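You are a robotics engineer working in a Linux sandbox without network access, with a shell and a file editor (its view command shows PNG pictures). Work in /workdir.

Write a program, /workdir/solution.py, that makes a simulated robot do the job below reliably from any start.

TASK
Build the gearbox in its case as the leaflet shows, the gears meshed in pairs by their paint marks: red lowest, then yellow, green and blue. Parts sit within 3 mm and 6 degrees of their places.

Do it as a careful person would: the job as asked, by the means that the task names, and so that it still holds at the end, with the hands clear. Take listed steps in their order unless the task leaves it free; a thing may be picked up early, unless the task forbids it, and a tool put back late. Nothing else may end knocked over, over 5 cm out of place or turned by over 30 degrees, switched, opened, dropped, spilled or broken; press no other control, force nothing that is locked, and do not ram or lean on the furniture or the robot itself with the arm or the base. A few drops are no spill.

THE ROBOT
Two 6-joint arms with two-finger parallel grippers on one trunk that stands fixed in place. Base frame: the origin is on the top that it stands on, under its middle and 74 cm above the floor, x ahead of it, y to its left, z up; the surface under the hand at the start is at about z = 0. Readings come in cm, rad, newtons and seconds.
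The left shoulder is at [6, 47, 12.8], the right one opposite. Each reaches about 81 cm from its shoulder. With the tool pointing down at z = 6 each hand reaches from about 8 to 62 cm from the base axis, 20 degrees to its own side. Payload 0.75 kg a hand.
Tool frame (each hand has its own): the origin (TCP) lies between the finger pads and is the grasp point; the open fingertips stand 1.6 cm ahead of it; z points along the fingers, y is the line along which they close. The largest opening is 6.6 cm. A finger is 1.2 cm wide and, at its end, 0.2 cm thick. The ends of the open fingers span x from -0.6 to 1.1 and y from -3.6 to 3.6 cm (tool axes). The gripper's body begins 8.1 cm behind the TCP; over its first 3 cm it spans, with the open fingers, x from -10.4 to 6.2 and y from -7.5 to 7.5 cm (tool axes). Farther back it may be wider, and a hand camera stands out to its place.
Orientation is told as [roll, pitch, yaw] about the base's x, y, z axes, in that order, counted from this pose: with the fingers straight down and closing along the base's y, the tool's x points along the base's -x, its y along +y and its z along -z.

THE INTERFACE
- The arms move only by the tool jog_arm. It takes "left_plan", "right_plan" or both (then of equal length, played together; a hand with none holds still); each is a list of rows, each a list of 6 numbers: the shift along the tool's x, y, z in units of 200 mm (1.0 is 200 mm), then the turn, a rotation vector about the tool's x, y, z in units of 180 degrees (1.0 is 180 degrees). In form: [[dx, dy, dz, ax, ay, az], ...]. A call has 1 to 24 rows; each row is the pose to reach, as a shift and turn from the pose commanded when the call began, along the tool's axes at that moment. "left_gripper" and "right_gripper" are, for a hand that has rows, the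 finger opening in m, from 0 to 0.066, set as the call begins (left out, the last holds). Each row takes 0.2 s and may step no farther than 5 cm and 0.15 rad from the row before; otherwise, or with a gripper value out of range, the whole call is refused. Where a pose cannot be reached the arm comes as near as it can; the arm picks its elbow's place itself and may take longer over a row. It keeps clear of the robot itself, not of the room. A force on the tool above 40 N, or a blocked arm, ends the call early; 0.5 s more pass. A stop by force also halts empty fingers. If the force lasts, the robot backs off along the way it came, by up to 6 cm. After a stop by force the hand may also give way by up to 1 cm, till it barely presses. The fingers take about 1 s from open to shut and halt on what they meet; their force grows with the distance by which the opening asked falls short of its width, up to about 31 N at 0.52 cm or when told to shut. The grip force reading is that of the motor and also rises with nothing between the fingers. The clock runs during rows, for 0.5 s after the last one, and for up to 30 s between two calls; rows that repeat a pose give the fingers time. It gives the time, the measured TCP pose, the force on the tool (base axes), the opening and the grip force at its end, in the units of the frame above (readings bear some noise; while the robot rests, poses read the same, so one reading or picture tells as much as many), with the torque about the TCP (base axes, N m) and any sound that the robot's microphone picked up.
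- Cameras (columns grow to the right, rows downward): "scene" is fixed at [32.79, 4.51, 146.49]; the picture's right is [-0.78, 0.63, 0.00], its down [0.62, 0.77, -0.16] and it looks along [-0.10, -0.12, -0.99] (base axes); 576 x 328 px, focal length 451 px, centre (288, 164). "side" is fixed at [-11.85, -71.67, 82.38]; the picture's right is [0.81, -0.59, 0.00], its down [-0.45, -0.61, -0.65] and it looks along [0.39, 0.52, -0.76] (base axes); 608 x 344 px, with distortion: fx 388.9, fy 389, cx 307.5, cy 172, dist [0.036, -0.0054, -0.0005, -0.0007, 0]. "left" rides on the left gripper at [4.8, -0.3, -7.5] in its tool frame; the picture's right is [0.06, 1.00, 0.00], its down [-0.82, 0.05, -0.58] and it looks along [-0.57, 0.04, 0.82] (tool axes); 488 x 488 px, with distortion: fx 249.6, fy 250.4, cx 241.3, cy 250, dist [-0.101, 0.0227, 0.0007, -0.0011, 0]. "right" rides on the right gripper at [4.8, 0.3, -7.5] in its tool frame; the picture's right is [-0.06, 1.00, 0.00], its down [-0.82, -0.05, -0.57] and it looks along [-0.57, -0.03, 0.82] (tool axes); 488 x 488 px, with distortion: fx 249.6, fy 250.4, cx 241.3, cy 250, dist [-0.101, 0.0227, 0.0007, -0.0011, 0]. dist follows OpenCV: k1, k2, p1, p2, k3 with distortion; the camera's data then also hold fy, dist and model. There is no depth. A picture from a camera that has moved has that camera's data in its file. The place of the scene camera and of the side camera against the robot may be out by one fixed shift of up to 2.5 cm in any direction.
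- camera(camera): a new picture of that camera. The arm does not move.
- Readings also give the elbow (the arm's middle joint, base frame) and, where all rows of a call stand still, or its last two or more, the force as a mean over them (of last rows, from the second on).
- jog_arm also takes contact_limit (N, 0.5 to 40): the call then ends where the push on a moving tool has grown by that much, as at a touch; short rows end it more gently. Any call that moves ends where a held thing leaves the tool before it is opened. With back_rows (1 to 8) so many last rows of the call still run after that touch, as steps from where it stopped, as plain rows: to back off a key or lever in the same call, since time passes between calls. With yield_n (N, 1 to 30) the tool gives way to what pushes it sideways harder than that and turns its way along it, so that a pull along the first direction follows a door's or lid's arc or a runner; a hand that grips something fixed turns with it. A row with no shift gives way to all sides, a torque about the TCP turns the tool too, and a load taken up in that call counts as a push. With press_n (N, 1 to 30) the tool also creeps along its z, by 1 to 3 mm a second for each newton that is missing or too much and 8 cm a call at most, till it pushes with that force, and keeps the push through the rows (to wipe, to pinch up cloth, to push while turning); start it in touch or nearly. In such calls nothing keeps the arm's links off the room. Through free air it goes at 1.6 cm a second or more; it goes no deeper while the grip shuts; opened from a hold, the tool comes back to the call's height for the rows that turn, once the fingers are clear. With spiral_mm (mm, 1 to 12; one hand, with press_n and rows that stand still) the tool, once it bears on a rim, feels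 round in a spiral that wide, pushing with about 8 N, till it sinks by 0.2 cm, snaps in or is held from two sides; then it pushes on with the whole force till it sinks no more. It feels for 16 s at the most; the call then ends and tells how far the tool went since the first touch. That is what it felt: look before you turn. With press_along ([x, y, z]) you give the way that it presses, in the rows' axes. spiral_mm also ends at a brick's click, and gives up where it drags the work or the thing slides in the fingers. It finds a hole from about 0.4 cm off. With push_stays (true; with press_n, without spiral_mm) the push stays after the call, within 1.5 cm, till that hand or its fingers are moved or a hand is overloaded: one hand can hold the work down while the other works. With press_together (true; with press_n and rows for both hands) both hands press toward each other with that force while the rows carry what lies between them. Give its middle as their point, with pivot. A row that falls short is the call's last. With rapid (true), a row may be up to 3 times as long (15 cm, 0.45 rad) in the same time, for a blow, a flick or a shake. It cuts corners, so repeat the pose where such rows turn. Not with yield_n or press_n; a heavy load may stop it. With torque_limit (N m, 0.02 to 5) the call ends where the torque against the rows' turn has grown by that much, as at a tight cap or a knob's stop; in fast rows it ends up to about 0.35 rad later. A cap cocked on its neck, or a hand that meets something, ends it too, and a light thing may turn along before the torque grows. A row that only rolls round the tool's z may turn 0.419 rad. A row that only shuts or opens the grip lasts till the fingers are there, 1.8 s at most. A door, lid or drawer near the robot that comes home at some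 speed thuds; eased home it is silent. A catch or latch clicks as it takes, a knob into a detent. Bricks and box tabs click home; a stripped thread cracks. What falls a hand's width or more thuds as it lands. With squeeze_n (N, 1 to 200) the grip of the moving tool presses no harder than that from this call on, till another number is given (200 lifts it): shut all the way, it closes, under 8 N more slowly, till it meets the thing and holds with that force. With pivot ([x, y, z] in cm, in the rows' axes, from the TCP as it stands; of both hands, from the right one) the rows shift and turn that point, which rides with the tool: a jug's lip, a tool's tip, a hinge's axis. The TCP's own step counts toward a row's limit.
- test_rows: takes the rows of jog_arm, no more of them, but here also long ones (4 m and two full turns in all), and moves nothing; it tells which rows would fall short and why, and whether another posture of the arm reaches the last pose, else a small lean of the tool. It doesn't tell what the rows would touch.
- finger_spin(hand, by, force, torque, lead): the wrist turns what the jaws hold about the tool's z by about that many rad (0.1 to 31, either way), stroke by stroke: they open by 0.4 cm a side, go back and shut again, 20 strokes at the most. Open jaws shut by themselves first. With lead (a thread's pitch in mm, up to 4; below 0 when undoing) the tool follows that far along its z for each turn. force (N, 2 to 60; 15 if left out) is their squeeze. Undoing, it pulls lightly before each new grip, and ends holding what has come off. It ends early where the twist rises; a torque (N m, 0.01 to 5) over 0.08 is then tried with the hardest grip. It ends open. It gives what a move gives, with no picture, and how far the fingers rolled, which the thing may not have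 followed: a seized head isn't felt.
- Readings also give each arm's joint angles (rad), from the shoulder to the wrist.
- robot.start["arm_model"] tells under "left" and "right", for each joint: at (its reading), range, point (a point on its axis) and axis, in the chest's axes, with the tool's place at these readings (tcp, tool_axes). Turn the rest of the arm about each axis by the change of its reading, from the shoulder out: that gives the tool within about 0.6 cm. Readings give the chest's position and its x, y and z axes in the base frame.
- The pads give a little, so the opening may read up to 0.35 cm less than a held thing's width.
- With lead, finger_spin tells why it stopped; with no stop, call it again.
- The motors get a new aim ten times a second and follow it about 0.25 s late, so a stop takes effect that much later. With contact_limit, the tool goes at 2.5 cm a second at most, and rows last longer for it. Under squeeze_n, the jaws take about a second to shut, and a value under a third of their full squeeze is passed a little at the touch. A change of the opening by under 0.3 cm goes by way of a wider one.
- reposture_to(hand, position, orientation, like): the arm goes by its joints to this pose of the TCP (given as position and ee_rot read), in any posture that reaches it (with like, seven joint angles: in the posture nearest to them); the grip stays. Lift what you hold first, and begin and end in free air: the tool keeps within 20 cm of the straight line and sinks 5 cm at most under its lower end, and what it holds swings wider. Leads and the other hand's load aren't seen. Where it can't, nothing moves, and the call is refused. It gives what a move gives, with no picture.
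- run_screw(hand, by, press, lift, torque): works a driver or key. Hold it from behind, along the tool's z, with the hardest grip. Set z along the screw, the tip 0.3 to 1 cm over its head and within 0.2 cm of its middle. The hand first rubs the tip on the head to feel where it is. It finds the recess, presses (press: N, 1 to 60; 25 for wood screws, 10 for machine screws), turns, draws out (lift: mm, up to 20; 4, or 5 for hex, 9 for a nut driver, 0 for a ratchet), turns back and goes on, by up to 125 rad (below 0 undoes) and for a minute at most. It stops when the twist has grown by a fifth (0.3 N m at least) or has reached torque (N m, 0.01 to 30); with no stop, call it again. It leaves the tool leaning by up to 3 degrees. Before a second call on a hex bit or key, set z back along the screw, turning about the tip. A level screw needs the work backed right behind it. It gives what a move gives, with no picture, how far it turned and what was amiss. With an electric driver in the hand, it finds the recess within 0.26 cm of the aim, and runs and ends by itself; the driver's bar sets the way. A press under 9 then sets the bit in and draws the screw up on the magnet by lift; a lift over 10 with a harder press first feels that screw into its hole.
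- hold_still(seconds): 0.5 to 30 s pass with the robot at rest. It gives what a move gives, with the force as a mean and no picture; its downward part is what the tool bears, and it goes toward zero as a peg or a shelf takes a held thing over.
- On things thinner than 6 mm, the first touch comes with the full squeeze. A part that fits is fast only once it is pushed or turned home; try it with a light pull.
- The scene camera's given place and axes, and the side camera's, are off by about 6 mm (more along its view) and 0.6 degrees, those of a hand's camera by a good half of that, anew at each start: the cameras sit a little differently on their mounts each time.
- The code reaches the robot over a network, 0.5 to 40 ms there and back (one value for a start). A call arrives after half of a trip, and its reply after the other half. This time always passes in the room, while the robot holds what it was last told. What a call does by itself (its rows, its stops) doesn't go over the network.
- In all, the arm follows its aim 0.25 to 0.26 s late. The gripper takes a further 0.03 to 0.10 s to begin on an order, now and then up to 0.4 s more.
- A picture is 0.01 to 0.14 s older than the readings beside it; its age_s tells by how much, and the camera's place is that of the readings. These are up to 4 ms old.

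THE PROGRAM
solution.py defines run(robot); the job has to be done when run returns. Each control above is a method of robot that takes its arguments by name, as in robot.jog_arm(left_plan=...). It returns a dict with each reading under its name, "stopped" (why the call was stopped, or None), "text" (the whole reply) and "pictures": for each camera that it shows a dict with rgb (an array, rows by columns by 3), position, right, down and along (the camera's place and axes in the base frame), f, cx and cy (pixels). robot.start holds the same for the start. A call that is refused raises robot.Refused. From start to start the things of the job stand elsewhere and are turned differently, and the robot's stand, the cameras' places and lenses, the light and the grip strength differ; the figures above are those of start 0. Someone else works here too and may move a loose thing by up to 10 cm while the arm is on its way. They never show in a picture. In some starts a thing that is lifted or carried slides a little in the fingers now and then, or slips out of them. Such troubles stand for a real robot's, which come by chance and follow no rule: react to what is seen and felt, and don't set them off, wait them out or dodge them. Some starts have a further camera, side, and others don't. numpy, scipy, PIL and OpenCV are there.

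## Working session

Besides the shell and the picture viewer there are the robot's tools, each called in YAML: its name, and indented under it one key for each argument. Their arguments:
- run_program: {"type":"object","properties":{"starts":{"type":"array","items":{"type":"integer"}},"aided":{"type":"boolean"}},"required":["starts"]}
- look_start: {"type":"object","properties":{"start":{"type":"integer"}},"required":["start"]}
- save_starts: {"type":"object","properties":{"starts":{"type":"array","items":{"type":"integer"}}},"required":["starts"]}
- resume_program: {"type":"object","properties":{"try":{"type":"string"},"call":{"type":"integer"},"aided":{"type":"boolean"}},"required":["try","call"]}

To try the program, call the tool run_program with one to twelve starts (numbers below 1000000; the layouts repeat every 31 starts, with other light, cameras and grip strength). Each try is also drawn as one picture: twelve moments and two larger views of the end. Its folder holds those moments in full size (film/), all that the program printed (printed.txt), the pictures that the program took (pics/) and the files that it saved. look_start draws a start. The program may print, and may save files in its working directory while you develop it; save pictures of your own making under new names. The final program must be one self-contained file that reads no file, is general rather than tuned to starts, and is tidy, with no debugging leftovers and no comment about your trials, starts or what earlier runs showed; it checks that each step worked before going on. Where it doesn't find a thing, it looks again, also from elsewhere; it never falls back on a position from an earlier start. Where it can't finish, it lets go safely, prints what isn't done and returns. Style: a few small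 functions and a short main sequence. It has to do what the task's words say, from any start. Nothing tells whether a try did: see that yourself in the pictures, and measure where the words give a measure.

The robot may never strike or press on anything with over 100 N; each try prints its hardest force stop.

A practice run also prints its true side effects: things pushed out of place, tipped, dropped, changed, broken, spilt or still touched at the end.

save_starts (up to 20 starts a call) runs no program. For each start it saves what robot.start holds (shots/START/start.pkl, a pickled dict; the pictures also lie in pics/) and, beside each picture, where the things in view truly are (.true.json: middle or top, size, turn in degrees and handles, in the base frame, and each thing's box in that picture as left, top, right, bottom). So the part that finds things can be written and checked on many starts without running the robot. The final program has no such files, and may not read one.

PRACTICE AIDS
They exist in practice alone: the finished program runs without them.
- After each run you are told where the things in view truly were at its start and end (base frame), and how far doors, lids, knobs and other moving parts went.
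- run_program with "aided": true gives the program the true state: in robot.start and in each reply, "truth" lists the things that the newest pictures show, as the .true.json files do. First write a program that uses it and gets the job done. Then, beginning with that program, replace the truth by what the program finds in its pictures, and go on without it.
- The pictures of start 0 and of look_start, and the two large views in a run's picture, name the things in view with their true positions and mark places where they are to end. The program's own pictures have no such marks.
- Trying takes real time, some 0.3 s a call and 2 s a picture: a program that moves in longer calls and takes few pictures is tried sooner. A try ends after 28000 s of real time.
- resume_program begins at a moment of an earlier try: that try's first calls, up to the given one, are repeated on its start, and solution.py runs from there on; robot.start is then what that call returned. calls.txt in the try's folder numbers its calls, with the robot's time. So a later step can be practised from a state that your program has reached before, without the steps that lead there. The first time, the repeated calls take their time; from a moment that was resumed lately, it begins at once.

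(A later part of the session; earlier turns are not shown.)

View /workdir/pics/a.png

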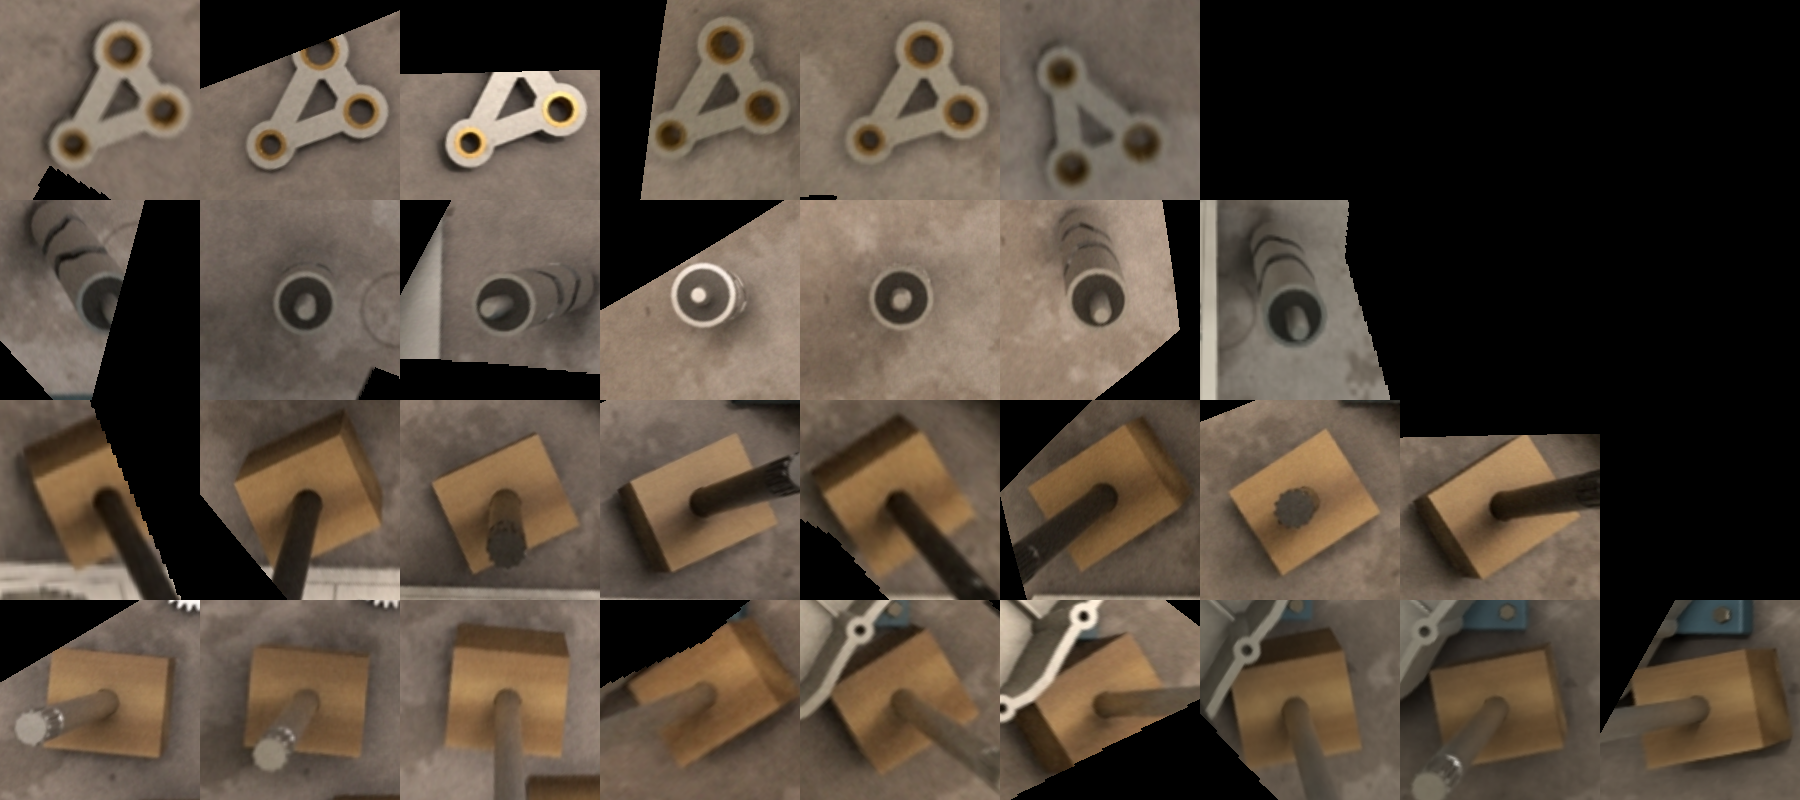

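```bash
cd /workdir/dev; ls; ls src; wc -l src/*; cat src/10_geometry.py src/20_arm.py
```

```text
build.sh
cache.py
cal_005.pkl
calls.py
cases.pkl
chk1.py
chk2.py
chk3.py
common.py
errfit.py
fake.py
jfit.py
kin.py
lay.py
lib0.py
lib1.py
meas.py
mont.py
offcal.py
sfm.py
sfm_005.pkl
sol.py
src
tagged.py
wrap.py
x1.py
x2.py
x3.py
x4.py
x5.py
x_base.py
x_cal.py
x_fit.py
x_survey.py
10_geometry.py
20_arm.py
30_view.py
40_case.py
60_plan.py
   85 src/10_geometry.py
  119 src/20_arm.py
  129 src/30_view.py
   75 src/40_case.py
  115 src/60_plan.py
  523 total
"""Builds the gearbox in its case with two arms and their hand cameras.

Lengths are in cm and angles in rad; poses are 4 x 4 matrices in the base frame.
"""
import itertools
from dataclasses import dataclass

import cv2
import numpy as np
from scipy.optimize import least_squares
from scipy.spatial.transform import Rotation


class Trouble(Exception):
    """A step did not work."""


# ---------------------------------------------------------------- geometry

X, Y, Z = np.eye(3)
inv, norm = np.linalg.inv, np.linalg.norm


def turn(axis, angle):
    """Turn about x, y or z (0, 1, 2); an array of angles gives an array of poses."""
    i, j = (axis + 1) % 3, (axis + 2) % 3
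    pose = np.tile(np.eye(4), np.shape(angle) + (1, 1))
    pose[..., i, i] = pose[..., j, j] = np.cos(angle)
    pose[..., j, i], pose[..., i, j] = np.sin(angle), -np.sin(angle)
    return pose


def shift(by):
    pose = np.tile(np.eye(4), np.shape(by)[:-1] + (1, 1))
    pose[..., :3, 3] = by
    return pose


def flat(x, y, yaw=0.0, z=0.0):
    return shift([x, y, z]) @ turn(2, yaw)


def twist(vector):
    """The pose of a shift and a rotation vector."""
    pose = shift(vector[:3])
    pose[:3, :3] = Rotation.from_rotvec(vector[3:]).as_matrix()
    return pose


def between(a, b):
    """The shift and rotation vector that lead from pose a to pose b, in a's axes."""
    step = inv(a) @ b
    return np.concatenate([step[..., :3, 3], Rotation.from_matrix(step[..., :3, :3]).as_rotvec()], -1)


def apply(pose, points):
    return np.asarray(points) @ pose[:3, :3].T + pose[:3, 3]


def heading(vector):
    return np.arctan2(vector[1], vector[0])


def wrap(angle, period=2 * np.pi):
    return (angle + period / 2) % period - period / 2


def spokes(count):
    angles = np.arange(count) * 2 * np.pi / count
    return np.c_[np.cos(angles), np.sin(angles), np.zeros(count)]


def circle(centre, radius, count, facing=1):
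    """An outline: rows of a point and the normal there, facing outward (1) or inward (-1)."""
    return np.c_[centre + radius * spokes(count), facing * spokes(count)]


def placed(pose, outline):
    return np.c_[apply(pose, outline[:, :3]), outline[:, 3:] @ pose[:3, :3].T]


def robust_fit(misfit, guess, scale):
    return least_squares(misfit, guess, loss="cauchy", f_scale=scale, x_scale="jac", max_nfev=12).x


# ---------------------------------------------------------------- arms

UPPER_ARM, FOREARM, HAND, ELBOW_CRANK = 30.585, 30.0, 19.97, 0.19596
JOINT_LOW = np.array([-3.0, -1.6, 0.55, -2.9, 0.25, -2.9])
JOINT_HIGH = np.array([3.0, 1.15, 2.95, 2.9, 2.12, 2.9])
JOINT_PLAY = np.array([0.0025, 0.009, 0.005, 0.003, 0.002, 0.003])
JOINT_STEP = np.array([0.0005, 0.001, 0.001, 0.0007, 0.0007, 0.002])
ROW_UNITS = np.repeat([20.0, np.pi], 3)


class Arm:
    """One arm. Joints and poses are the true ones: the readings plus calibrated offsets."""

    def __init__(self, robot, side):
        self.robot, self.side = robot, side
        model, chest = robot.start["arm_model"][side], np.array(robot.start["chest position"])
        self.shoulder = chest + model["point"][1]
        self.signs = np.where([1, 0, 0, 1, 0, 1], np.sign(model["axis"][0][2]), 1)
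        tool = shift(chest + model["tcp"])
        tool[:3, :3] = np.transpose(model["tool_axes"])
        self.mount = twist(between(tool, camera_pose(robot.start["pictures"][side])))
        self.offsets, self.mount_error, self.sag = np.zeros((3, 6))
        self.read(robot.start)
        self.aim = self.motors

    def forward(self, q):
        q = np.moveaxis(q, -1, 0)
        return (shift(self.shoulder) @ turn(2, q[0]) @ turn(1, q[1] + ELBOW_CRANK) @ shift(UPPER_ARM * Z)
                @ turn(1, q[2] - ELBOW_CRANK) @ shift(FOREARM * Z)
                @ turn(2, q[3]) @ turn(1, q[4]) @ turn(2, q[5]) @ shift(HAND * Z))

    def inverse(self, pose):
        x, y, z = np.moveaxis(pose[..., :3, 3] - HAND * pose[..., :3, 2] - self.shoulder, -1, 0)
        cosine = (x * x + y * y + z * z - UPPER_ARM ** 2 - FOREARM ** 2) / (2 * UPPER_ARM * FOREARM)
        bend, waist = np.arccos(np.clip(cosine, -1, 1)), np.arctan2(y, x)
        upper = np.arctan2(np.hypot(x, y), z) - np.arctan2(FOREARM * np.sin(bend), UPPER_ARM + FOREARM * np.cos(bend))
        wrist = turn(1, -upper - bend) @ turn(2, -waist) @ pose
        return np.stack([waist, upper - ELBOW_CRANK, bend + ELBOW_CRANK, np.arctan2(wrist[..., 1, 2], wrist[..., 0, 2]),
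                         np.arccos(np.clip(wrist[..., 2, 2], -1, 1)), np.arctan2(wrist[..., 2, 1], -wrist[..., 2, 0])], -1)

    def slack(self, pose):
        """How far the tightest joint is from its end at these poses; negative out of reach."""
        q = self.inverse(pose)
        return np.minimum(q - JOINT_LOW, JOINT_HIGH - q).min(-1)

    def rates(self, q, point):
        """How a point that rides with the tool moves with each joint."""
        moved = self.forward(np.vstack([q, q + 1e-5 * np.eye(6)])) @ np.r_[point, 1]
        return (moved[1:] - moved[0])[:, :3].T / 1e-5

    def read(self, reply):
        """Takes in a reply; the tool's position is told more finely than the joints and refines them."""
        q = np.delete(reply[self.side + "_joint angles"], 2) * self.signs
        rest = reply[self.side + "_position"] - self.forward(q)[:3, 3]
        self.motors = q + np.linalg.pinv(self.rates(q, np.zeros(3))) @ rest
        self.width = reply[self.side + "_width"]
        self.force = np.array(reply[self.side + "_wrist_force"])

    @property
    def joints(self):
        return self.motors + self.offsets

    @property
    def pose(self):
        return self.forward(self.joints)

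    def send(self, aims, **options):
        """Plays joint aims as rows; returns why the arm stopped early, or None."""
        for first in range(0, len(aims), 24):
            batch = np.array(aims[first:first + 24])
            rows = between(self.forward(self.aim), self.forward(batch)) / ROW_UNITS
            reply = self.robot.jog_arm(**{self.side + "_plan": rows.tolist()}, **options)
            self.read(reply)
            stopped = reply["stopped"] or ("out of reach" if "out of reach" in reply["text"] else None)
            self.aim = self.motors if stopped else batch[-1]
            if stopped:
                return stopped
        return None

    def follow(self, path, rest=0, **options):
        """Follows a joint path, aiming ahead of each joint by its sag and its friction."""
        here, aim, way, aims = self.joints, self.aim, np.zeros(6), []
        for q in path:
            moves = np.abs(q - here) > JOINT_STEP
            way, here = np.where(moves, np.sign(q - here), way), np.where(moves, q, here)
            aim = np.where(moves, q - self.offsets + self.sag + way * JOINT_PLAY, aim)
            aims.append(aim)
        stopped = self.send(aims + aims[-1:] * rest, **options)
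        if not stopped:
            sag = np.clip(aim - self.motors - way * JOINT_PLAY, -0.06, 0.06)
            self.sag = np.where(way != 0, sag, self.sag)
        return stopped

    def line(self, goal, step=2.0, **options):
        start = self.pose
        way = between(start, goal)
        count = int(max(norm(way[:3]) / step, norm(way[3:]) / 0.08)) + 1
        return self.follow([self.inverse(start @ twist(way * (k + 1) / count)) for k in range(count)], **options)

    def settle(self, goal, point, within):
        """Brings a point of the tool to its place at the goal; the wrist makes the last, finest steps."""
        for _ in range(10):
            miss = apply(goal, point) - apply(self.pose, point)
            if np.abs(miss).max() > 0.12 or norm(between(self.pose, goal)[3:]) > 0.02:
                path = [self.inverse(goal)]
            elif norm(miss[:2]) > within:
                wrist = np.linalg.lstsq(self.rates(self.joints, point)[:2, 3:5], miss[:2], rcond=0.1)[0]
                path = [self.joints + np.r_[0, 0, 0, wrist, 0]]
            else:
                return
            self.follow(path)

    def grip(self, width, rows=4, **options):
        self.send([self.aim] * rows, **{self.side + "_gripper": float(np.clip(width / 100, 0, 0.066))}, **options)

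    def look(self):
        return View(self.robot.camera(camera=self.side)["pictures"][self.side], self)
```

```bash
cd /workdir/dev; cat src/30_view.py src/40_case.py
```

```text
# ---------------------------------------------------------------- pictures

FINGER_HULL = np.array([[0.95, -0.15, 1.8], [-0.45, -0.15, 1.8], [0.95, 0.5, 1.8], [3.1, 0.2, -3.2],
                        [3.1, 3.2, -3.2], [-3.1, 0.2, -3.2], [-3.1, 0.2, -7.0], [-3.1, 3.2, -7.0]])


def camera_pose(picture):
    pose = shift(picture["position"])
    pose[:3, :3] = Rotation.from_matrix(np.c_[picture["right"], picture["down"], picture["along"]]).as_matrix()
    return pose


class View:
    """A picture and its camera. What the fingers hide, or the frame cuts off, reads as NaN."""

    def __init__(self, picture, arm=None):
        self.arm, self.pose = arm, camera_pose(picture)
        self.focal = np.array([picture["f"], picture.get("fy", picture["f"])])
        self.centre = np.array([picture["cx"], picture["cy"]])
        self.lens = picture.get("dist", np.zeros(5))
        self.rgb = picture["rgb"].astype(np.float32)
        if arm:
            self.motors = arm.inverse(self.pose @ inv(arm.mount))
            self.locate()
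            for side in (1, -1):
                corners = self.project(apply(self.tool, (FINGER_HULL + arm.width / 2 * Y) * [1, side, 1]))
                cv2.fillConvexPoly(self.rgb, cv2.convexHull(corners.astype(np.int32)), (np.nan,) * 3)

    def locate(self):
        """Works out where the camera stood from the arm's present calibration."""
        self.tool = self.arm.forward(self.motors + self.arm.offsets)
        self.pose = self.tool @ self.arm.mount @ twist(self.arm.mount_error)

    def project(self, points):
        x, y, depth = np.moveaxis((points - self.pose[:3, 3]) @ self.pose[:3, :3], -1, 0)
        depth = np.maximum(depth, 0.5 * np.hypot(x, y) + 1e-6)
        x, y = x / depth, y / depth
        k1, k2, p1, p2, k3 = self.lens
        r = x * x + y * y
        gain = 1 + r * (k1 + r * (k2 + r * k3)) + 2 * (p1 * y + p2 * x)
        return np.stack([x * gain + p2 * r, y * gain + p1 * r], -1) * self.focal + self.centre

    def colours(self, pixels):
        return cv2.remap(self.rgb, pixels.astype(np.float32), None, cv2.INTER_LINEAR, borderValue=(np.nan,) * 3)

    def from_above(self, centre, half, cell):
        """The level plane through centre as a square picture, and the place of each of its cells."""
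        steps = np.arange(-half, half, cell)
        places = centre + steps[:, None, None] * X + steps[None, :, None] * Y
        return self.colours(self.project(places)), places

    def edges(self, outline, reach, tint):
        """For each point of an outline, where the tint rises most steeply along its normal.

        Returns the pixels, the normals in the picture and the steepness (0 where nothing is seen).
        """
        points, normals = outline[:, :3], outline[:, 3:]
        at = self.project(points)
        across = (self.project(points + 0.01 * np.cross(normals, Z)) - at)[:, ::-1] * [1, -1]
        across /= norm(across, axis=1, keepdims=True) + 1e-12
        across *= np.sign(np.sum(across * (self.project(points + 0.01 * normals) - at), 1, keepdims=True))
        steps = np.arange(-reach - 1.25, reach + 1.3, 0.25)
        profile = self.colours(at[:, None] + steps[:, None] * across[:, None]) @ tint
        rise = profile[:, 8:] - profile[:, :-8]
        rise[np.isnan(rise).any(1)] = 0
        best = rise[:, 1:-1].argmax(1) + 1
        before, peak, after = (rise[np.arange(len(at)), best + k] for k in (-1, 0, 1))
        offset = steps[best + 4] + np.clip((before - after) / np.minimum(before + after - 2 * peak, -1e-6), -1, 1) / 8
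        return at + offset[:, None] * across, across, np.where(peak >= np.maximum(before, after), peak, 0)


class Match:
    """The edges of a picture that lie near a thing's outline."""

    def __init__(self, view, pose, outline, reach, tint, least):
        pixels, across, steepness = view.edges(placed(pose, outline), reach, tint)
        found = steepness > least
        self.view, self.points, self.pixels, self.across = view, outline[found, :3], pixels[found], across[found]

    def misfit(self, pose):
        return np.sum((self.view.project(apply(pose, self.points)) - self.pixels) * self.across, 1)


def blur(image, sigma):
    return cv2.GaussianBlur(image, (2 * int(2 * sigma) + 1,) * 2, sigma)


def around(image, radius, count):
    """The image as read at points on a circle round each cell."""
    return np.array([np.roll(image, tuple(np.rint(-radius * spoke[:2]).astype(int)), (0, 1)) for spoke in spokes(count)])


def peaks(score, least, apart, most):
    """The cells of the highest local maxima, best first."""
    score = np.nan_to_num(score, nan=-1e9).astype(np.float32)
    rows, columns = np.nonzero((score > least) & (score == cv2.dilate(score, np.ones((2 * apart + 1,) * 2))))
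    order = np.argsort(-score[rows, columns])[:most]
    return rows[order], columns[order]


def polygon(corners, z, spacing):
    """The outline of a level polygon whose corners run anticlockwise."""
    corners = np.c_[corners, np.full(len(corners), z)]
    rows = []
    for a, b in zip(corners, np.roll(corners, -1, 0)):
        count = int(norm(b - a) / spacing) + 1
        rows += [np.r_[a + (b - a) * (k + 0.5) / count, np.cross(b - a, Z) / norm(b - a)] for k in range(count)]
    return np.array(rows)


def search_outline(view, outline, centre, half, cell, yaws):
    """The level pose at which the picture's edges best run along an outline, and how well (up to 1)."""
    image, places = view.from_above(np.r_[centre[:2], outline[0, 2]], half, cell)
    along_x, along_y = np.gradient(blur(np.log(image + 15), 0.8), axis=(0, 1))
    field = np.nan_to_num(((along_x + 1j * along_y) ** 2).mean(2))
    field /= np.abs(field) + 0.025 ** 2
    size = int(norm(outline[:, :2], axis=1).max() / cell) + 1
    best = (-1, None)
    for yaw in yaws:
        turned = placed(turn(2, yaw), outline)
        kernel = np.zeros((2 * size + 1,) * 2, complex)
        np.add.at(kernel, tuple(np.rint(turned[:, :2].T / cell).astype(int) + size), (turned[:, 3:5] @ [1, 1j]) ** 2)
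        score = sum(cv2.filter2D(part(field).copy(), -1, part(kernel) / len(outline), borderType=cv2.BORDER_CONSTANT)
                    for part in (np.real, np.imag))
        if score.max() > best[0]:
            best = score.max(), flat(*places.reshape(-1, 3)[score.argmax(), :2], yaw)
    return best


# ---------------------------------------------------------------- the case, and calibration on it

GREY = np.full(3, 1 / 3, np.float32)
RIM_TOP, BOSS_TOP, POCKET_FLOOR = 5.8, 4.67, 4.1
INPUT_AXIS, OUTPUT_AXIS, DRUM_AXIS = (0.0, 2.2), (0.0, -2.2), (5.6, 0.8)
RIM = np.array([[-7.149, -6.592], [-7.8, -3.25], [-8.002, 0.273], [-7.75, 3.7], [-6.770, 7.050], [-4.7, 9.4],
                [-1.052, 10.281], [2.55, 9.8], [5.212, 7.870], [8.6, 5.95], [10.244, 3.452], [10.5, 0.2],
                [9.489, -3.294], [7.0, -5.8], [4.579, -8.179], [1.65, -9.8], [-1.819, -10.245], [-5.3, -9.15]])
BOLT_HOLES = RIM[::2]
RIM_OUTLINE = np.vstack([circle([x, y, RIM_TOP], radius, 16, facing) for x, y in BOLT_HOLES
                         for radius, facing in ((0.297, 1), (0.728, -1))])
BOSS_OUTLINE = np.vstack([circle([*axis, BOSS_TOP], radius, 32, facing) for axis, radii in (
    (INPUT_AXIS, (1.776, 2.464)), (OUTPUT_AXIS, (2.024, 2.712)), (DRUM_AXIS, (0.602, 1.602)))
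    for radius, facing in zip(radii, (1, -1))])
CALIBRATION_SPREAD = np.array([0.02, 0.01, 0.015, 0.08, 0.03, 0.08, 0.3, 0.3, 0.3, 0.008, 0.008, 0.008])


def dark_holes(view, centre, half):
    """The places of small dark holes at the height of the case's rim."""
    image, places = view.from_above(np.r_[centre[:2], RIM_TOP], half, 0.08)
    grey = blur(image @ GREY, 1.2)
    collar = around(grey, 0.5 / 0.08, 8).min(0)
    return places[peaks((collar - grey) / (collar + 10), 0.1, 10, 50)]


def match_bolt_holes(holes, near=None):
    """Lays the pattern of bolt holes over seen holes; returns the case's pose and the matched pairs."""
    seen, model = holes[:, 0] + 1j * holes[:, 1], BOLT_HOLES @ [1, 1j]
    a, b, i, j = np.ix_(*map(range, (len(seen), len(seen), 9, 9)))
    spin = (seen[a] - seen[b]) / (model[i] - model[j] + 1e-9)
    origin = seen[a] - spin * model[i]
    likely = (np.abs(np.abs(spin) - 1) < 0.09) & (i < j)
    if near is not None:
        likely &= (np.abs(origin - near[:2, 3] @ [1, 1j]) < 5) & (np.abs(spin - near[:2, 0] @ [1, 1j]) < 0.35)
    if not likely.any():
        return None, [], []
    spin, origin = spin[likely], origin[likely]
    gaps = np.abs((origin[:, None] + spin[:, None] * model)[..., None] - seen)
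    best = np.clip(1 - gaps.min(2) ** 2 / 0.5, 0, 1).sum(1).argmax()
    pairs = np.flatnonzero(gaps[best].min(1) < 0.7)
    pose = flat(origin[best].real, origin[best].imag, np.angle(spin[best]))
    return pose, np.c_[BOLT_HOLES[pairs], np.full(len(pairs), RIM_TOP)], holes[gaps[best].argmin(1)[pairs]]


@dataclass
class Sighting:
    """Points of a thing and the pixels at which a picture shows them."""
    view: View
    points: np.ndarray
    pixels: np.ndarray

    def misfit(self, pose):
        return (self.view.project(apply(pose, self.points)) - self.pixels).ravel()


def adjust(arms, things, scale):
    """Fits the arms' joint offsets and camera mounts to (pose, matches) of level things; returns their poses."""
    views = {match.view for _, matches in things for match in matches}
    count = 12 * len(arms)

    def adopt(values):
        for arm, own in zip(arms, values[:count].reshape(-1, 2, 6)):
            arm.offsets, arm.mount_error = own
        for view in views:
            view.locate()
        return [pose @ flat(*move) for (pose, _), move in zip(things, values[count:].reshape(-1, 3))]

    def misfit(values):
        errors = [match.misfit(pose) for pose, (_, matches) in zip(adopt(values), things) for match in matches]
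        return np.concatenate(errors + [0.4 * values[:count] / np.tile(CALIBRATION_SPREAD, len(arms)), 0.01 * values[count:]])

    guess = np.concatenate([np.r_[arm.offsets, arm.mount_error] for arm in arms] + [np.zeros(3 * len(things))])
    return adopt(robust_fit(misfit, guess, scale))
```

```bash
cd /workdir/dev; cat src/60_plan.py x_survey.py x_base.py x_fit.py
```

```text
# ---------------------------------------------------------------- planning

YAWS = np.radians(np.arange(-180, 180, 10))
LEANS = np.arange(-5, 6) * 0.15
NOTHING = np.zeros((0, 3))


def hand(yaw, lean):
    """The tool pointing down, turned by yaw and leaning toward its own camera's side."""
    return turn(2, yaw) @ turn(1, np.pi + lean)


def post(arm, inward, radius, height, roll=0.0):
    """A pose round the arm's own shoulder, inward being the bearing toward the other arm."""
    bearing = -inward * np.sign(arm.shoulder[1])
    return flat(*arm.shoulder[:2], bearing) @ shift([radius, 0, height]) @ hand(roll, 0.0)


def hand_points(width):
    """Points over the outside of the hand at this opening, in the tool's frame."""
    points = []
    for back in (0, 0.6, 1.4, 2.4, 3.6, 5.0, 7.0):
        half, thick = min(0.5 + 0.5 * back, 3.0), min(0.2 + 0.56 * back, 3.0)
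        points += [(max(0.25 - 0.05 * back, 0) + x * half, side * (width / 2 + y * thick), 1.6 - back)
                   for x in (-1, 0, 1) for y in (0.1, 1) for side in (1, -1)]
    for xs, ys, zs in (((-3.4, -1.4, 0.6, 2.6), np.linspace(-7.7, 7.7, 9), [-8.0]), ((3.9, 6.3), (-1.3, 1.3), [-6.9]),
                       ((-10.6, -8.3, -6), (-2.3, 0, 2.3), [-9.4]), ((-3.6, 0, 3.6), (-3, 0, 3), (-14, -18, -23))):
        points += itertools.product(xs, ys, zs)
    return np.array(points)


def column(place, radius, top, hollow=-np.inf):
    """An obstacle: an upright cylinder, or a tube."""
    return [place[0], place[1], hollow, radius, top]


def gaps(poses, points, obstacles):
    """For each pose, how far the nearest of the tool's points is from each obstacle and from the table."""
    x, y, z = np.moveaxis(poses[..., :3, :3] @ points.T + poses[..., :3, 3:], -2, 0).astype(np.float32)
    result = [z.min(-1)]
    for ox, oy, hollow, radius, top in np.float32(obstacles):
        away = np.sqrt((x - ox) ** 2 + (y - oy) ** 2)
        result.append(np.maximum(np.maximum(hollow - away, away - radius), z - top).min(-1))
    return np.stack(result, -1)


def pose_costs(arm, poses, points, obstacles, least=0.0, rise=0.0):
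    """How cramped each pose is; infinite where the hand collides, or cannot reach it and rise from it."""
    slack = np.minimum(arm.slack(poses), arm.slack(shift(rise * Z) @ poses))
    cost = np.full(slack.shape, np.inf)
    room = gaps(poses[slack > 0], points, obstacles) - least
    cost[slack > 0] = np.where(room.min(-1) > 0, np.exp(-2 * np.abs(room[:, 1:])).sum(-1), np.inf)
    return cost + 0.5 * np.exp(-8 * np.abs(slack))


def cheapest(cost):
    return np.unravel_index(np.argmin(cost), cost.shape)


def joint_path(arm, stations, step):
    """Rows along straight joint moves through the stations."""
    path = []
    for a, b in zip(stations, stations[1:]):
        poses = arm.forward(np.linspace(a, b, 11))
        moves = between(poses[:-1], poses[1:])
        count = int(10 * max(norm(moves[:, :3], axis=1).max() / step, norm(moves[:, 3:], axis=1).max() / 0.11)) + 1
        path += list(np.linspace(a, b, count + 1)[1:]) + [b]


def raised(arm, pose, by):
    """The joints for a pose that much higher, drawn in toward the shoulder as far as the reach demands."""
    inward = (arm.shoulder - pose[:3, 3]) * [1, 1, 0]
    poses = shift(by * Z + np.linspace(0, 0.4, 21)[:, None] * inward) @ pose
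    slack = arm.slack(poses)
    return arm.inverse(poses[np.argmax(np.minimum(slack, -0.04))])


def travel(arm, goal, obstacles, load=NOTHING):
    """Goes to the goal by the lowest way that keeps clear of the obstacles."""
    points = np.vstack([hand_points(arm.width), load])
    ends = np.array([arm.pose, goal])
    needed = np.minimum(gaps(ends, points, obstacles).min(0) - 0.15, 1.5)
    best = (-np.inf, None)
    for up, down in sorted(itertools.product((0, 3, 6, 10, 15, 21), repeat=2), key=sum):
        stations = [arm.joints] + [raised(arm, end, by) for end, by in zip(ends, (up, down)) if by] + [arm.inverse(goal)]
        path = joint_path(arm, stations, 2.5 if len(load) else 3.3)
        spare = np.min(gaps(arm.forward(np.vstack([path, (path[1:] + path[:-1]) / 2])), points, obstacles) - needed)
        best = max(best, (spare, path), key=lambda option: option[0])
        if spare >= 0:
            break
    if best[0] < -0.7:
        raise Trouble("there is no clear way for the arm")
    stopped = arm.follow(best[1])
    if stopped:
        raise Trouble(f"the arm was stopped on its way ({stopped})")


def viewpoint(arm, target, distance, obstacles, yaw=None, spread=0.0):
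    """A clear pose from which the hand's camera looks down on the target, about that far off and at that yaw."""
    yaw = heading(target - arm.shoulder) if yaw is None else yaw
    yaws, leans, rays, extras = np.meshgrid(yaw + np.arange(-5, 6) * 0.3, np.arange(-3, 4) * 0.2,
                                            (0.15, 0.3, 0.5), (0, 3, 7, 12, 20), indexing="ij")
    sight = np.stack([-np.sin(rays), 0 * rays, np.cos(rays)], -1)
    poses = shift(target) @ hand(yaws, leans) @ shift(-arm.mount[:3, 3] - (distance + extras)[..., None] * sight)
    cost = 2 * (rays - leans) ** 2 + 0.7 * np.abs(yaws - yaw) + 0.08 * extras + spread * rays + 0.7 * np.abs(leans)
    cost[arm.slack(poses) < 0.02] = np.inf
    for batch in np.array_split(np.argsort(cost, axis=None), 20):
        options = poses.reshape(-1, 4, 4)[batch]
        total = cost.flat[batch] + pose_costs(arm, options, hand_points(6.6), obstacles, least=1.5)
        if np.isfinite(total.min()):
            return options[total.argmin()]
    raise Trouble("there is no place to look from")


def fixtures(arms):
    return [column([0, 0], 6, 100)] + [column(arm.shoulder, r, top) for arm in arms for r, top in ((11.5, 1.5), (8.5, 19))]

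def park(arm, obstacles):
    travel(arm, post(arm, 0.1, 26, 24), obstacles)

def case_matches(views, case, reach):
    return [Match(view, case, np.vstack([RIM_OUTLINE, BOSS_OUTLINE]), reach, GREY, 8) for view in views]

def calibrate(robot, arms, obstacles):
    scene = View(robot.camera(camera="scene")["pictures"]["scene"])
    rough = search_outline(scene, polygon(RIM, RIM_TOP, 0.3), [35, 0], 40, 0.3, np.arange(-np.pi, np.pi, 0.08))[1]
    case, sightings = None, []
    for arm in sorted(arms, key=lambda arm: norm(arm.shoulder - rough[:3, 3])):
        for roll, distance in ((0, 27), (0.9, 20), (1.8, 24), (2.7, 19), (0.2, 17), (-0.9, 24), (-1.8, 19), (-2.7, 22)):
            middle = apply(rough if case is None else case, [1, 0, RIM_TOP])
            travel(arm, viewpoint(arm, middle, distance, obstacles, heading(middle - arm.shoulder) + roll, spread=2), obstacles)
            view = arm.look(); robot.tag(tag='case')
            pose, points, holes = match_bolt_holes(dark_holes(view, middle, 18), case)
            print(arm.side, roll, arm.joints, len(points))
            if len(points) >= (7 if case is None else 5):
                sightings.append(Sighting(view, points, view.project(holes)))
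                case, = adjust(arms, [(pose if case is None else case, sightings)], 5)
        park(arm, obstacles)
    for reach in (3, 1.5):
        matches = case_matches([s.view for s in sightings], case, reach)
        case, = adjust(arms, [(case, matches)], 0.4)
        print(case[:2, 3], heading(case[:, 0]), [round(float(np.median(np.abs(m.misfit(case)))), 2) for m in matches])
    for arm in arms: print(np.degrees(arm.offsets), arm.mount_error[:3], np.degrees(arm.mount_error[3:]))
    return case, matches

def run(robot):
    arms = [Arm(robot, s) for s in ('left', 'right')]
    obstacles = fixtures(arms) + [column([0, 0], 200, 14.5)]
    for arm in arms: park(arm, obstacles)
    case, matches = calibrate(robot, arms, obstacles)
    for arm in arms:
        for p in [(-0.4, 26, 28, 0), (0.3, 24, 28, 0.8), (0.9, 24, 28, -0.8), (1.5, 24, 28, 0), (1.25, 44, 25, 0), (0.85, 47, 25, 0), (0.45, 47, 25, 0), (0.05, 47, 25, 0)]:
            travel(arm, post(arm, *p), obstacles); arm.look(); robot.tag(tag='survey')
        park(arm, obstacles)
    for arm in arms:
        for p in [(0.8, 52, 19, 0.3), (0.5, 30, 19, 0)]:
            goal = post(arm, *p); travel(arm, shift(2 * Z) @ goal, obstacles); arm.line(goal); n = robot.n
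            e0 = (arm.pose - goal)[:3, 3]
            arm.settle(goal, [0, 0, 1.5], 0.03); e1 = apply(arm.pose, [0, 0, 1.5]) - apply(goal, [0, 0, 1.5]); n = robot.n - n
            g = shift(-0.5 * Z) @ arm.pose; arm.line(g, step=0.2); e2 = (arm.pose - g)[:3, 3]
            g = shift(-2 * Z) @ arm.pose; arm.line(g, step=0.4); e3 = (arm.pose - g)[:3, 3]
            print('settle', arm.side, n, e0, e1, e2, e3, arm.sag * 1000)
        park(arm, obstacles)

def fixtures(arms):
    return [column([0, 0], 6, 100)] + [column(arm.shoulder, r, top) for arm in arms for r, top in ((11.5, 1.5), (8.5, 19))]
def park(arm, obstacles):
    travel(arm, post(arm, 0.1, 26, 24), obstacles)
def setup(robot):
    arms = [Arm(robot, s) for s in ('left', 'right')]
    c = CAL[tuple(np.round(robot.start['left_position'], 1).tolist())]
    for a, (o, m) in zip(arms, c['arms']): a.offsets, a.mount_error = np.array(o), np.array(m)
    return arms, np.array(c['case'])
NAMES = ['small ball bearing', 'large ball bearing', 'input shaft', 'output shaft'] + [f'{c} marked {s} gear' for c in ('red', 'yellow', 'green', 'blue') for s in ('input', 'output')] + ['small shaft washer', 'large shaft washer', 'selector drum', 'bearing plate']
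def true_obstacles(arms, case, skip=()):
    o = fixtures(arms) + [column(apply(case, [0.8, 0, 0]), 11.4, 5.8, 7.8)]
    for n in NAMES:
        t = ROBOT.truth(n)
        if t and n not in skip:
            o.append(column(t['centre'], max(t['size'][:2]) / 2, t['foot_top_z'][1]))
            if n.endswith('shaft') and t['foot_top_z'][0] < 1: o.append(column(t['centre'], 4.2, 3))
    return o
def tell(what, name, arm, case=None):
    t = ROBOT.truth(name); c = np.array(t['centre']); r = ROBOT.last
    print(f'[{ROBOT.n}] {what:10s} {name}: true', c if case is None else apply(inv(case), c), 'tilt', t['tilt'], 'yaw', t['yaw'], 'z', t['foot_top_z'], 'in tool', apply(inv(arm.pose), c),
          'w', arm.width, 'F', arm.force, 'stopped', r.get('stopped'), [l for l in r['text'].split('\n') if not l.startswith(('left', 'right', 'chest'))])
PINCH = np.array([0.25, 0, 1.1])
def resumed(robot, run, n):
    import pickle
    L = pickle.load(open(f'/workdir/runs/{run}/log.pkl', 'rb')); now = robot.start; robot.start = L[0]['r']
    arms, case = setup(robot)
    for l in L[1:n + 1]:
        for a in arms:
            if l['call'] == 'jog_arm' and a.side + '_plan' in l['kw']:
                a.read(l['r']); a.aim = a.motors if l['r']['stopped'] else a.inverse(a.forward(a.aim) @ twist(np.array(l['kw'][a.side + '_plan'][-1]) * ROW_UNITS))
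    for a in arms: a.read(now)
    robot.log[0:0] = L[:n][-40:]; robot.last = now
    return arms, case

TINTS = dict(red=(1, -0.8, -0.2), yellow=(0.4, 0.6, -1), green=(-0.8, 1, -0.2), blue=(-0.8, -0.2, 1))
def band(inner, outer, z, centre=(0, 0)):
    return np.vstack([circle([*centre, z], inner, 36), circle([*centre, z], outer, 36, -1)])
def refine(view, pose, outline, tint, free, reaches=(6, 3, 2)):
    for reach in reaches:
        m = Match(view, pose, outline, reach, np.float32(tint), 6)
        basis = np.eye(6)[list(free)]
        if len(m.points) < 10: return pose, 0, 9
        x = robust_fit(lambda v: m.misfit(pose @ twist(v @ basis)), np.zeros(len(free)), reach / 4)
        pose = pose @ twist(x @ basis)
    return pose, len(m.points), np.median(np.abs(m.misfit(pose)))
def seek(view, pose, inner, outer, z, tint, half=1.5):
    image, places = view.from_above(apply(pose, [0, 0, z]), half + outer, 0.05)
    score = np.nanmean(around(blur(image @ np.float32(tint), 1.5), (inner + outer) / 2 / 0.05, 16), 0)
    score[norm(places - apply(pose, [0, 0, z]), axis=-1) > half] = np.nan
    p = places.reshape(-1, 3)[np.nanargmax(score)]
    return shift(p - apply(pose, [0, 0, z])) @ pose
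RINGS = {'small ball bearing': (1.07, 1.41, 1.1, 'red'), 'large ball bearing': (1.175, 1.67, 1.1, 'red'), 'small shaft washer': (0.73, 1.365, 0.2, 'yellow'), 'large shaft washer': (0.84, 1.45, 0.2, 'yellow')}
for c in TINTS:
    RINGS[f'{c} marked input gear'] = (0.92, 1.25, 1.7, c); RINGS[f'{c} marked output gear'] = (0.96, 1.25, 1.7, c)
def ring_pose(view, name, pose, free):
    a, b, z, c = RINGS[name]
    return refine(view, seek(view, pose, a, b, z, TINTS[c]), band(a, b, z), TINTS[c], free, (3, 2))
def nudge(arm, offsets, **kw):
    base = arm.forward(arm.aim)
    return arm.send([arm.inverse(shift(o) @ base) for o in offsets], **kw)
def settle(arm, point, target, within, tries=8):
    for k in range(tries):
        miss = target - apply(arm.pose, point)
        if norm(miss[:2]) < within and abs(miss[2]) < 0.12: break
        nudge(arm, [miss * (1 if k < 2 else 1.3)])
    return k
def approach(arm, goal, point, within, tries=4):
    q, above = arm.inverse(goal), arm.inverse(shift(0.9 * Z) @ goal)
    back = above - np.where(q > above - 1e-4, 1, -1) * 0.007; out = []
    for k in range(tries):
        arm.follow([back, back, (back + q) / 2, q])
        miss = (apply(arm.pose, point) - apply(goal, point)) @ goal[:3, :3]; out.append(miss)
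        if norm(miss[:2]) < within and abs(miss[2]) < 0.2: break
    print('  approach', *out)
def wiggle(arm, amp, down, roll=0.0, n=16):
    a = np.arange(1, n + 1) * 2 * np.pi / 8; r = amp * np.sin(np.arange(1, n + 1) / n * np.pi); base = arm.forward(arm.aim)
    return arm.send([arm.inverse(shift([r[k] * np.cos(a[k]), r[k] * np.sin(a[k]), -down * (k + 1) / n]) @ base) for k in range(n)])
```

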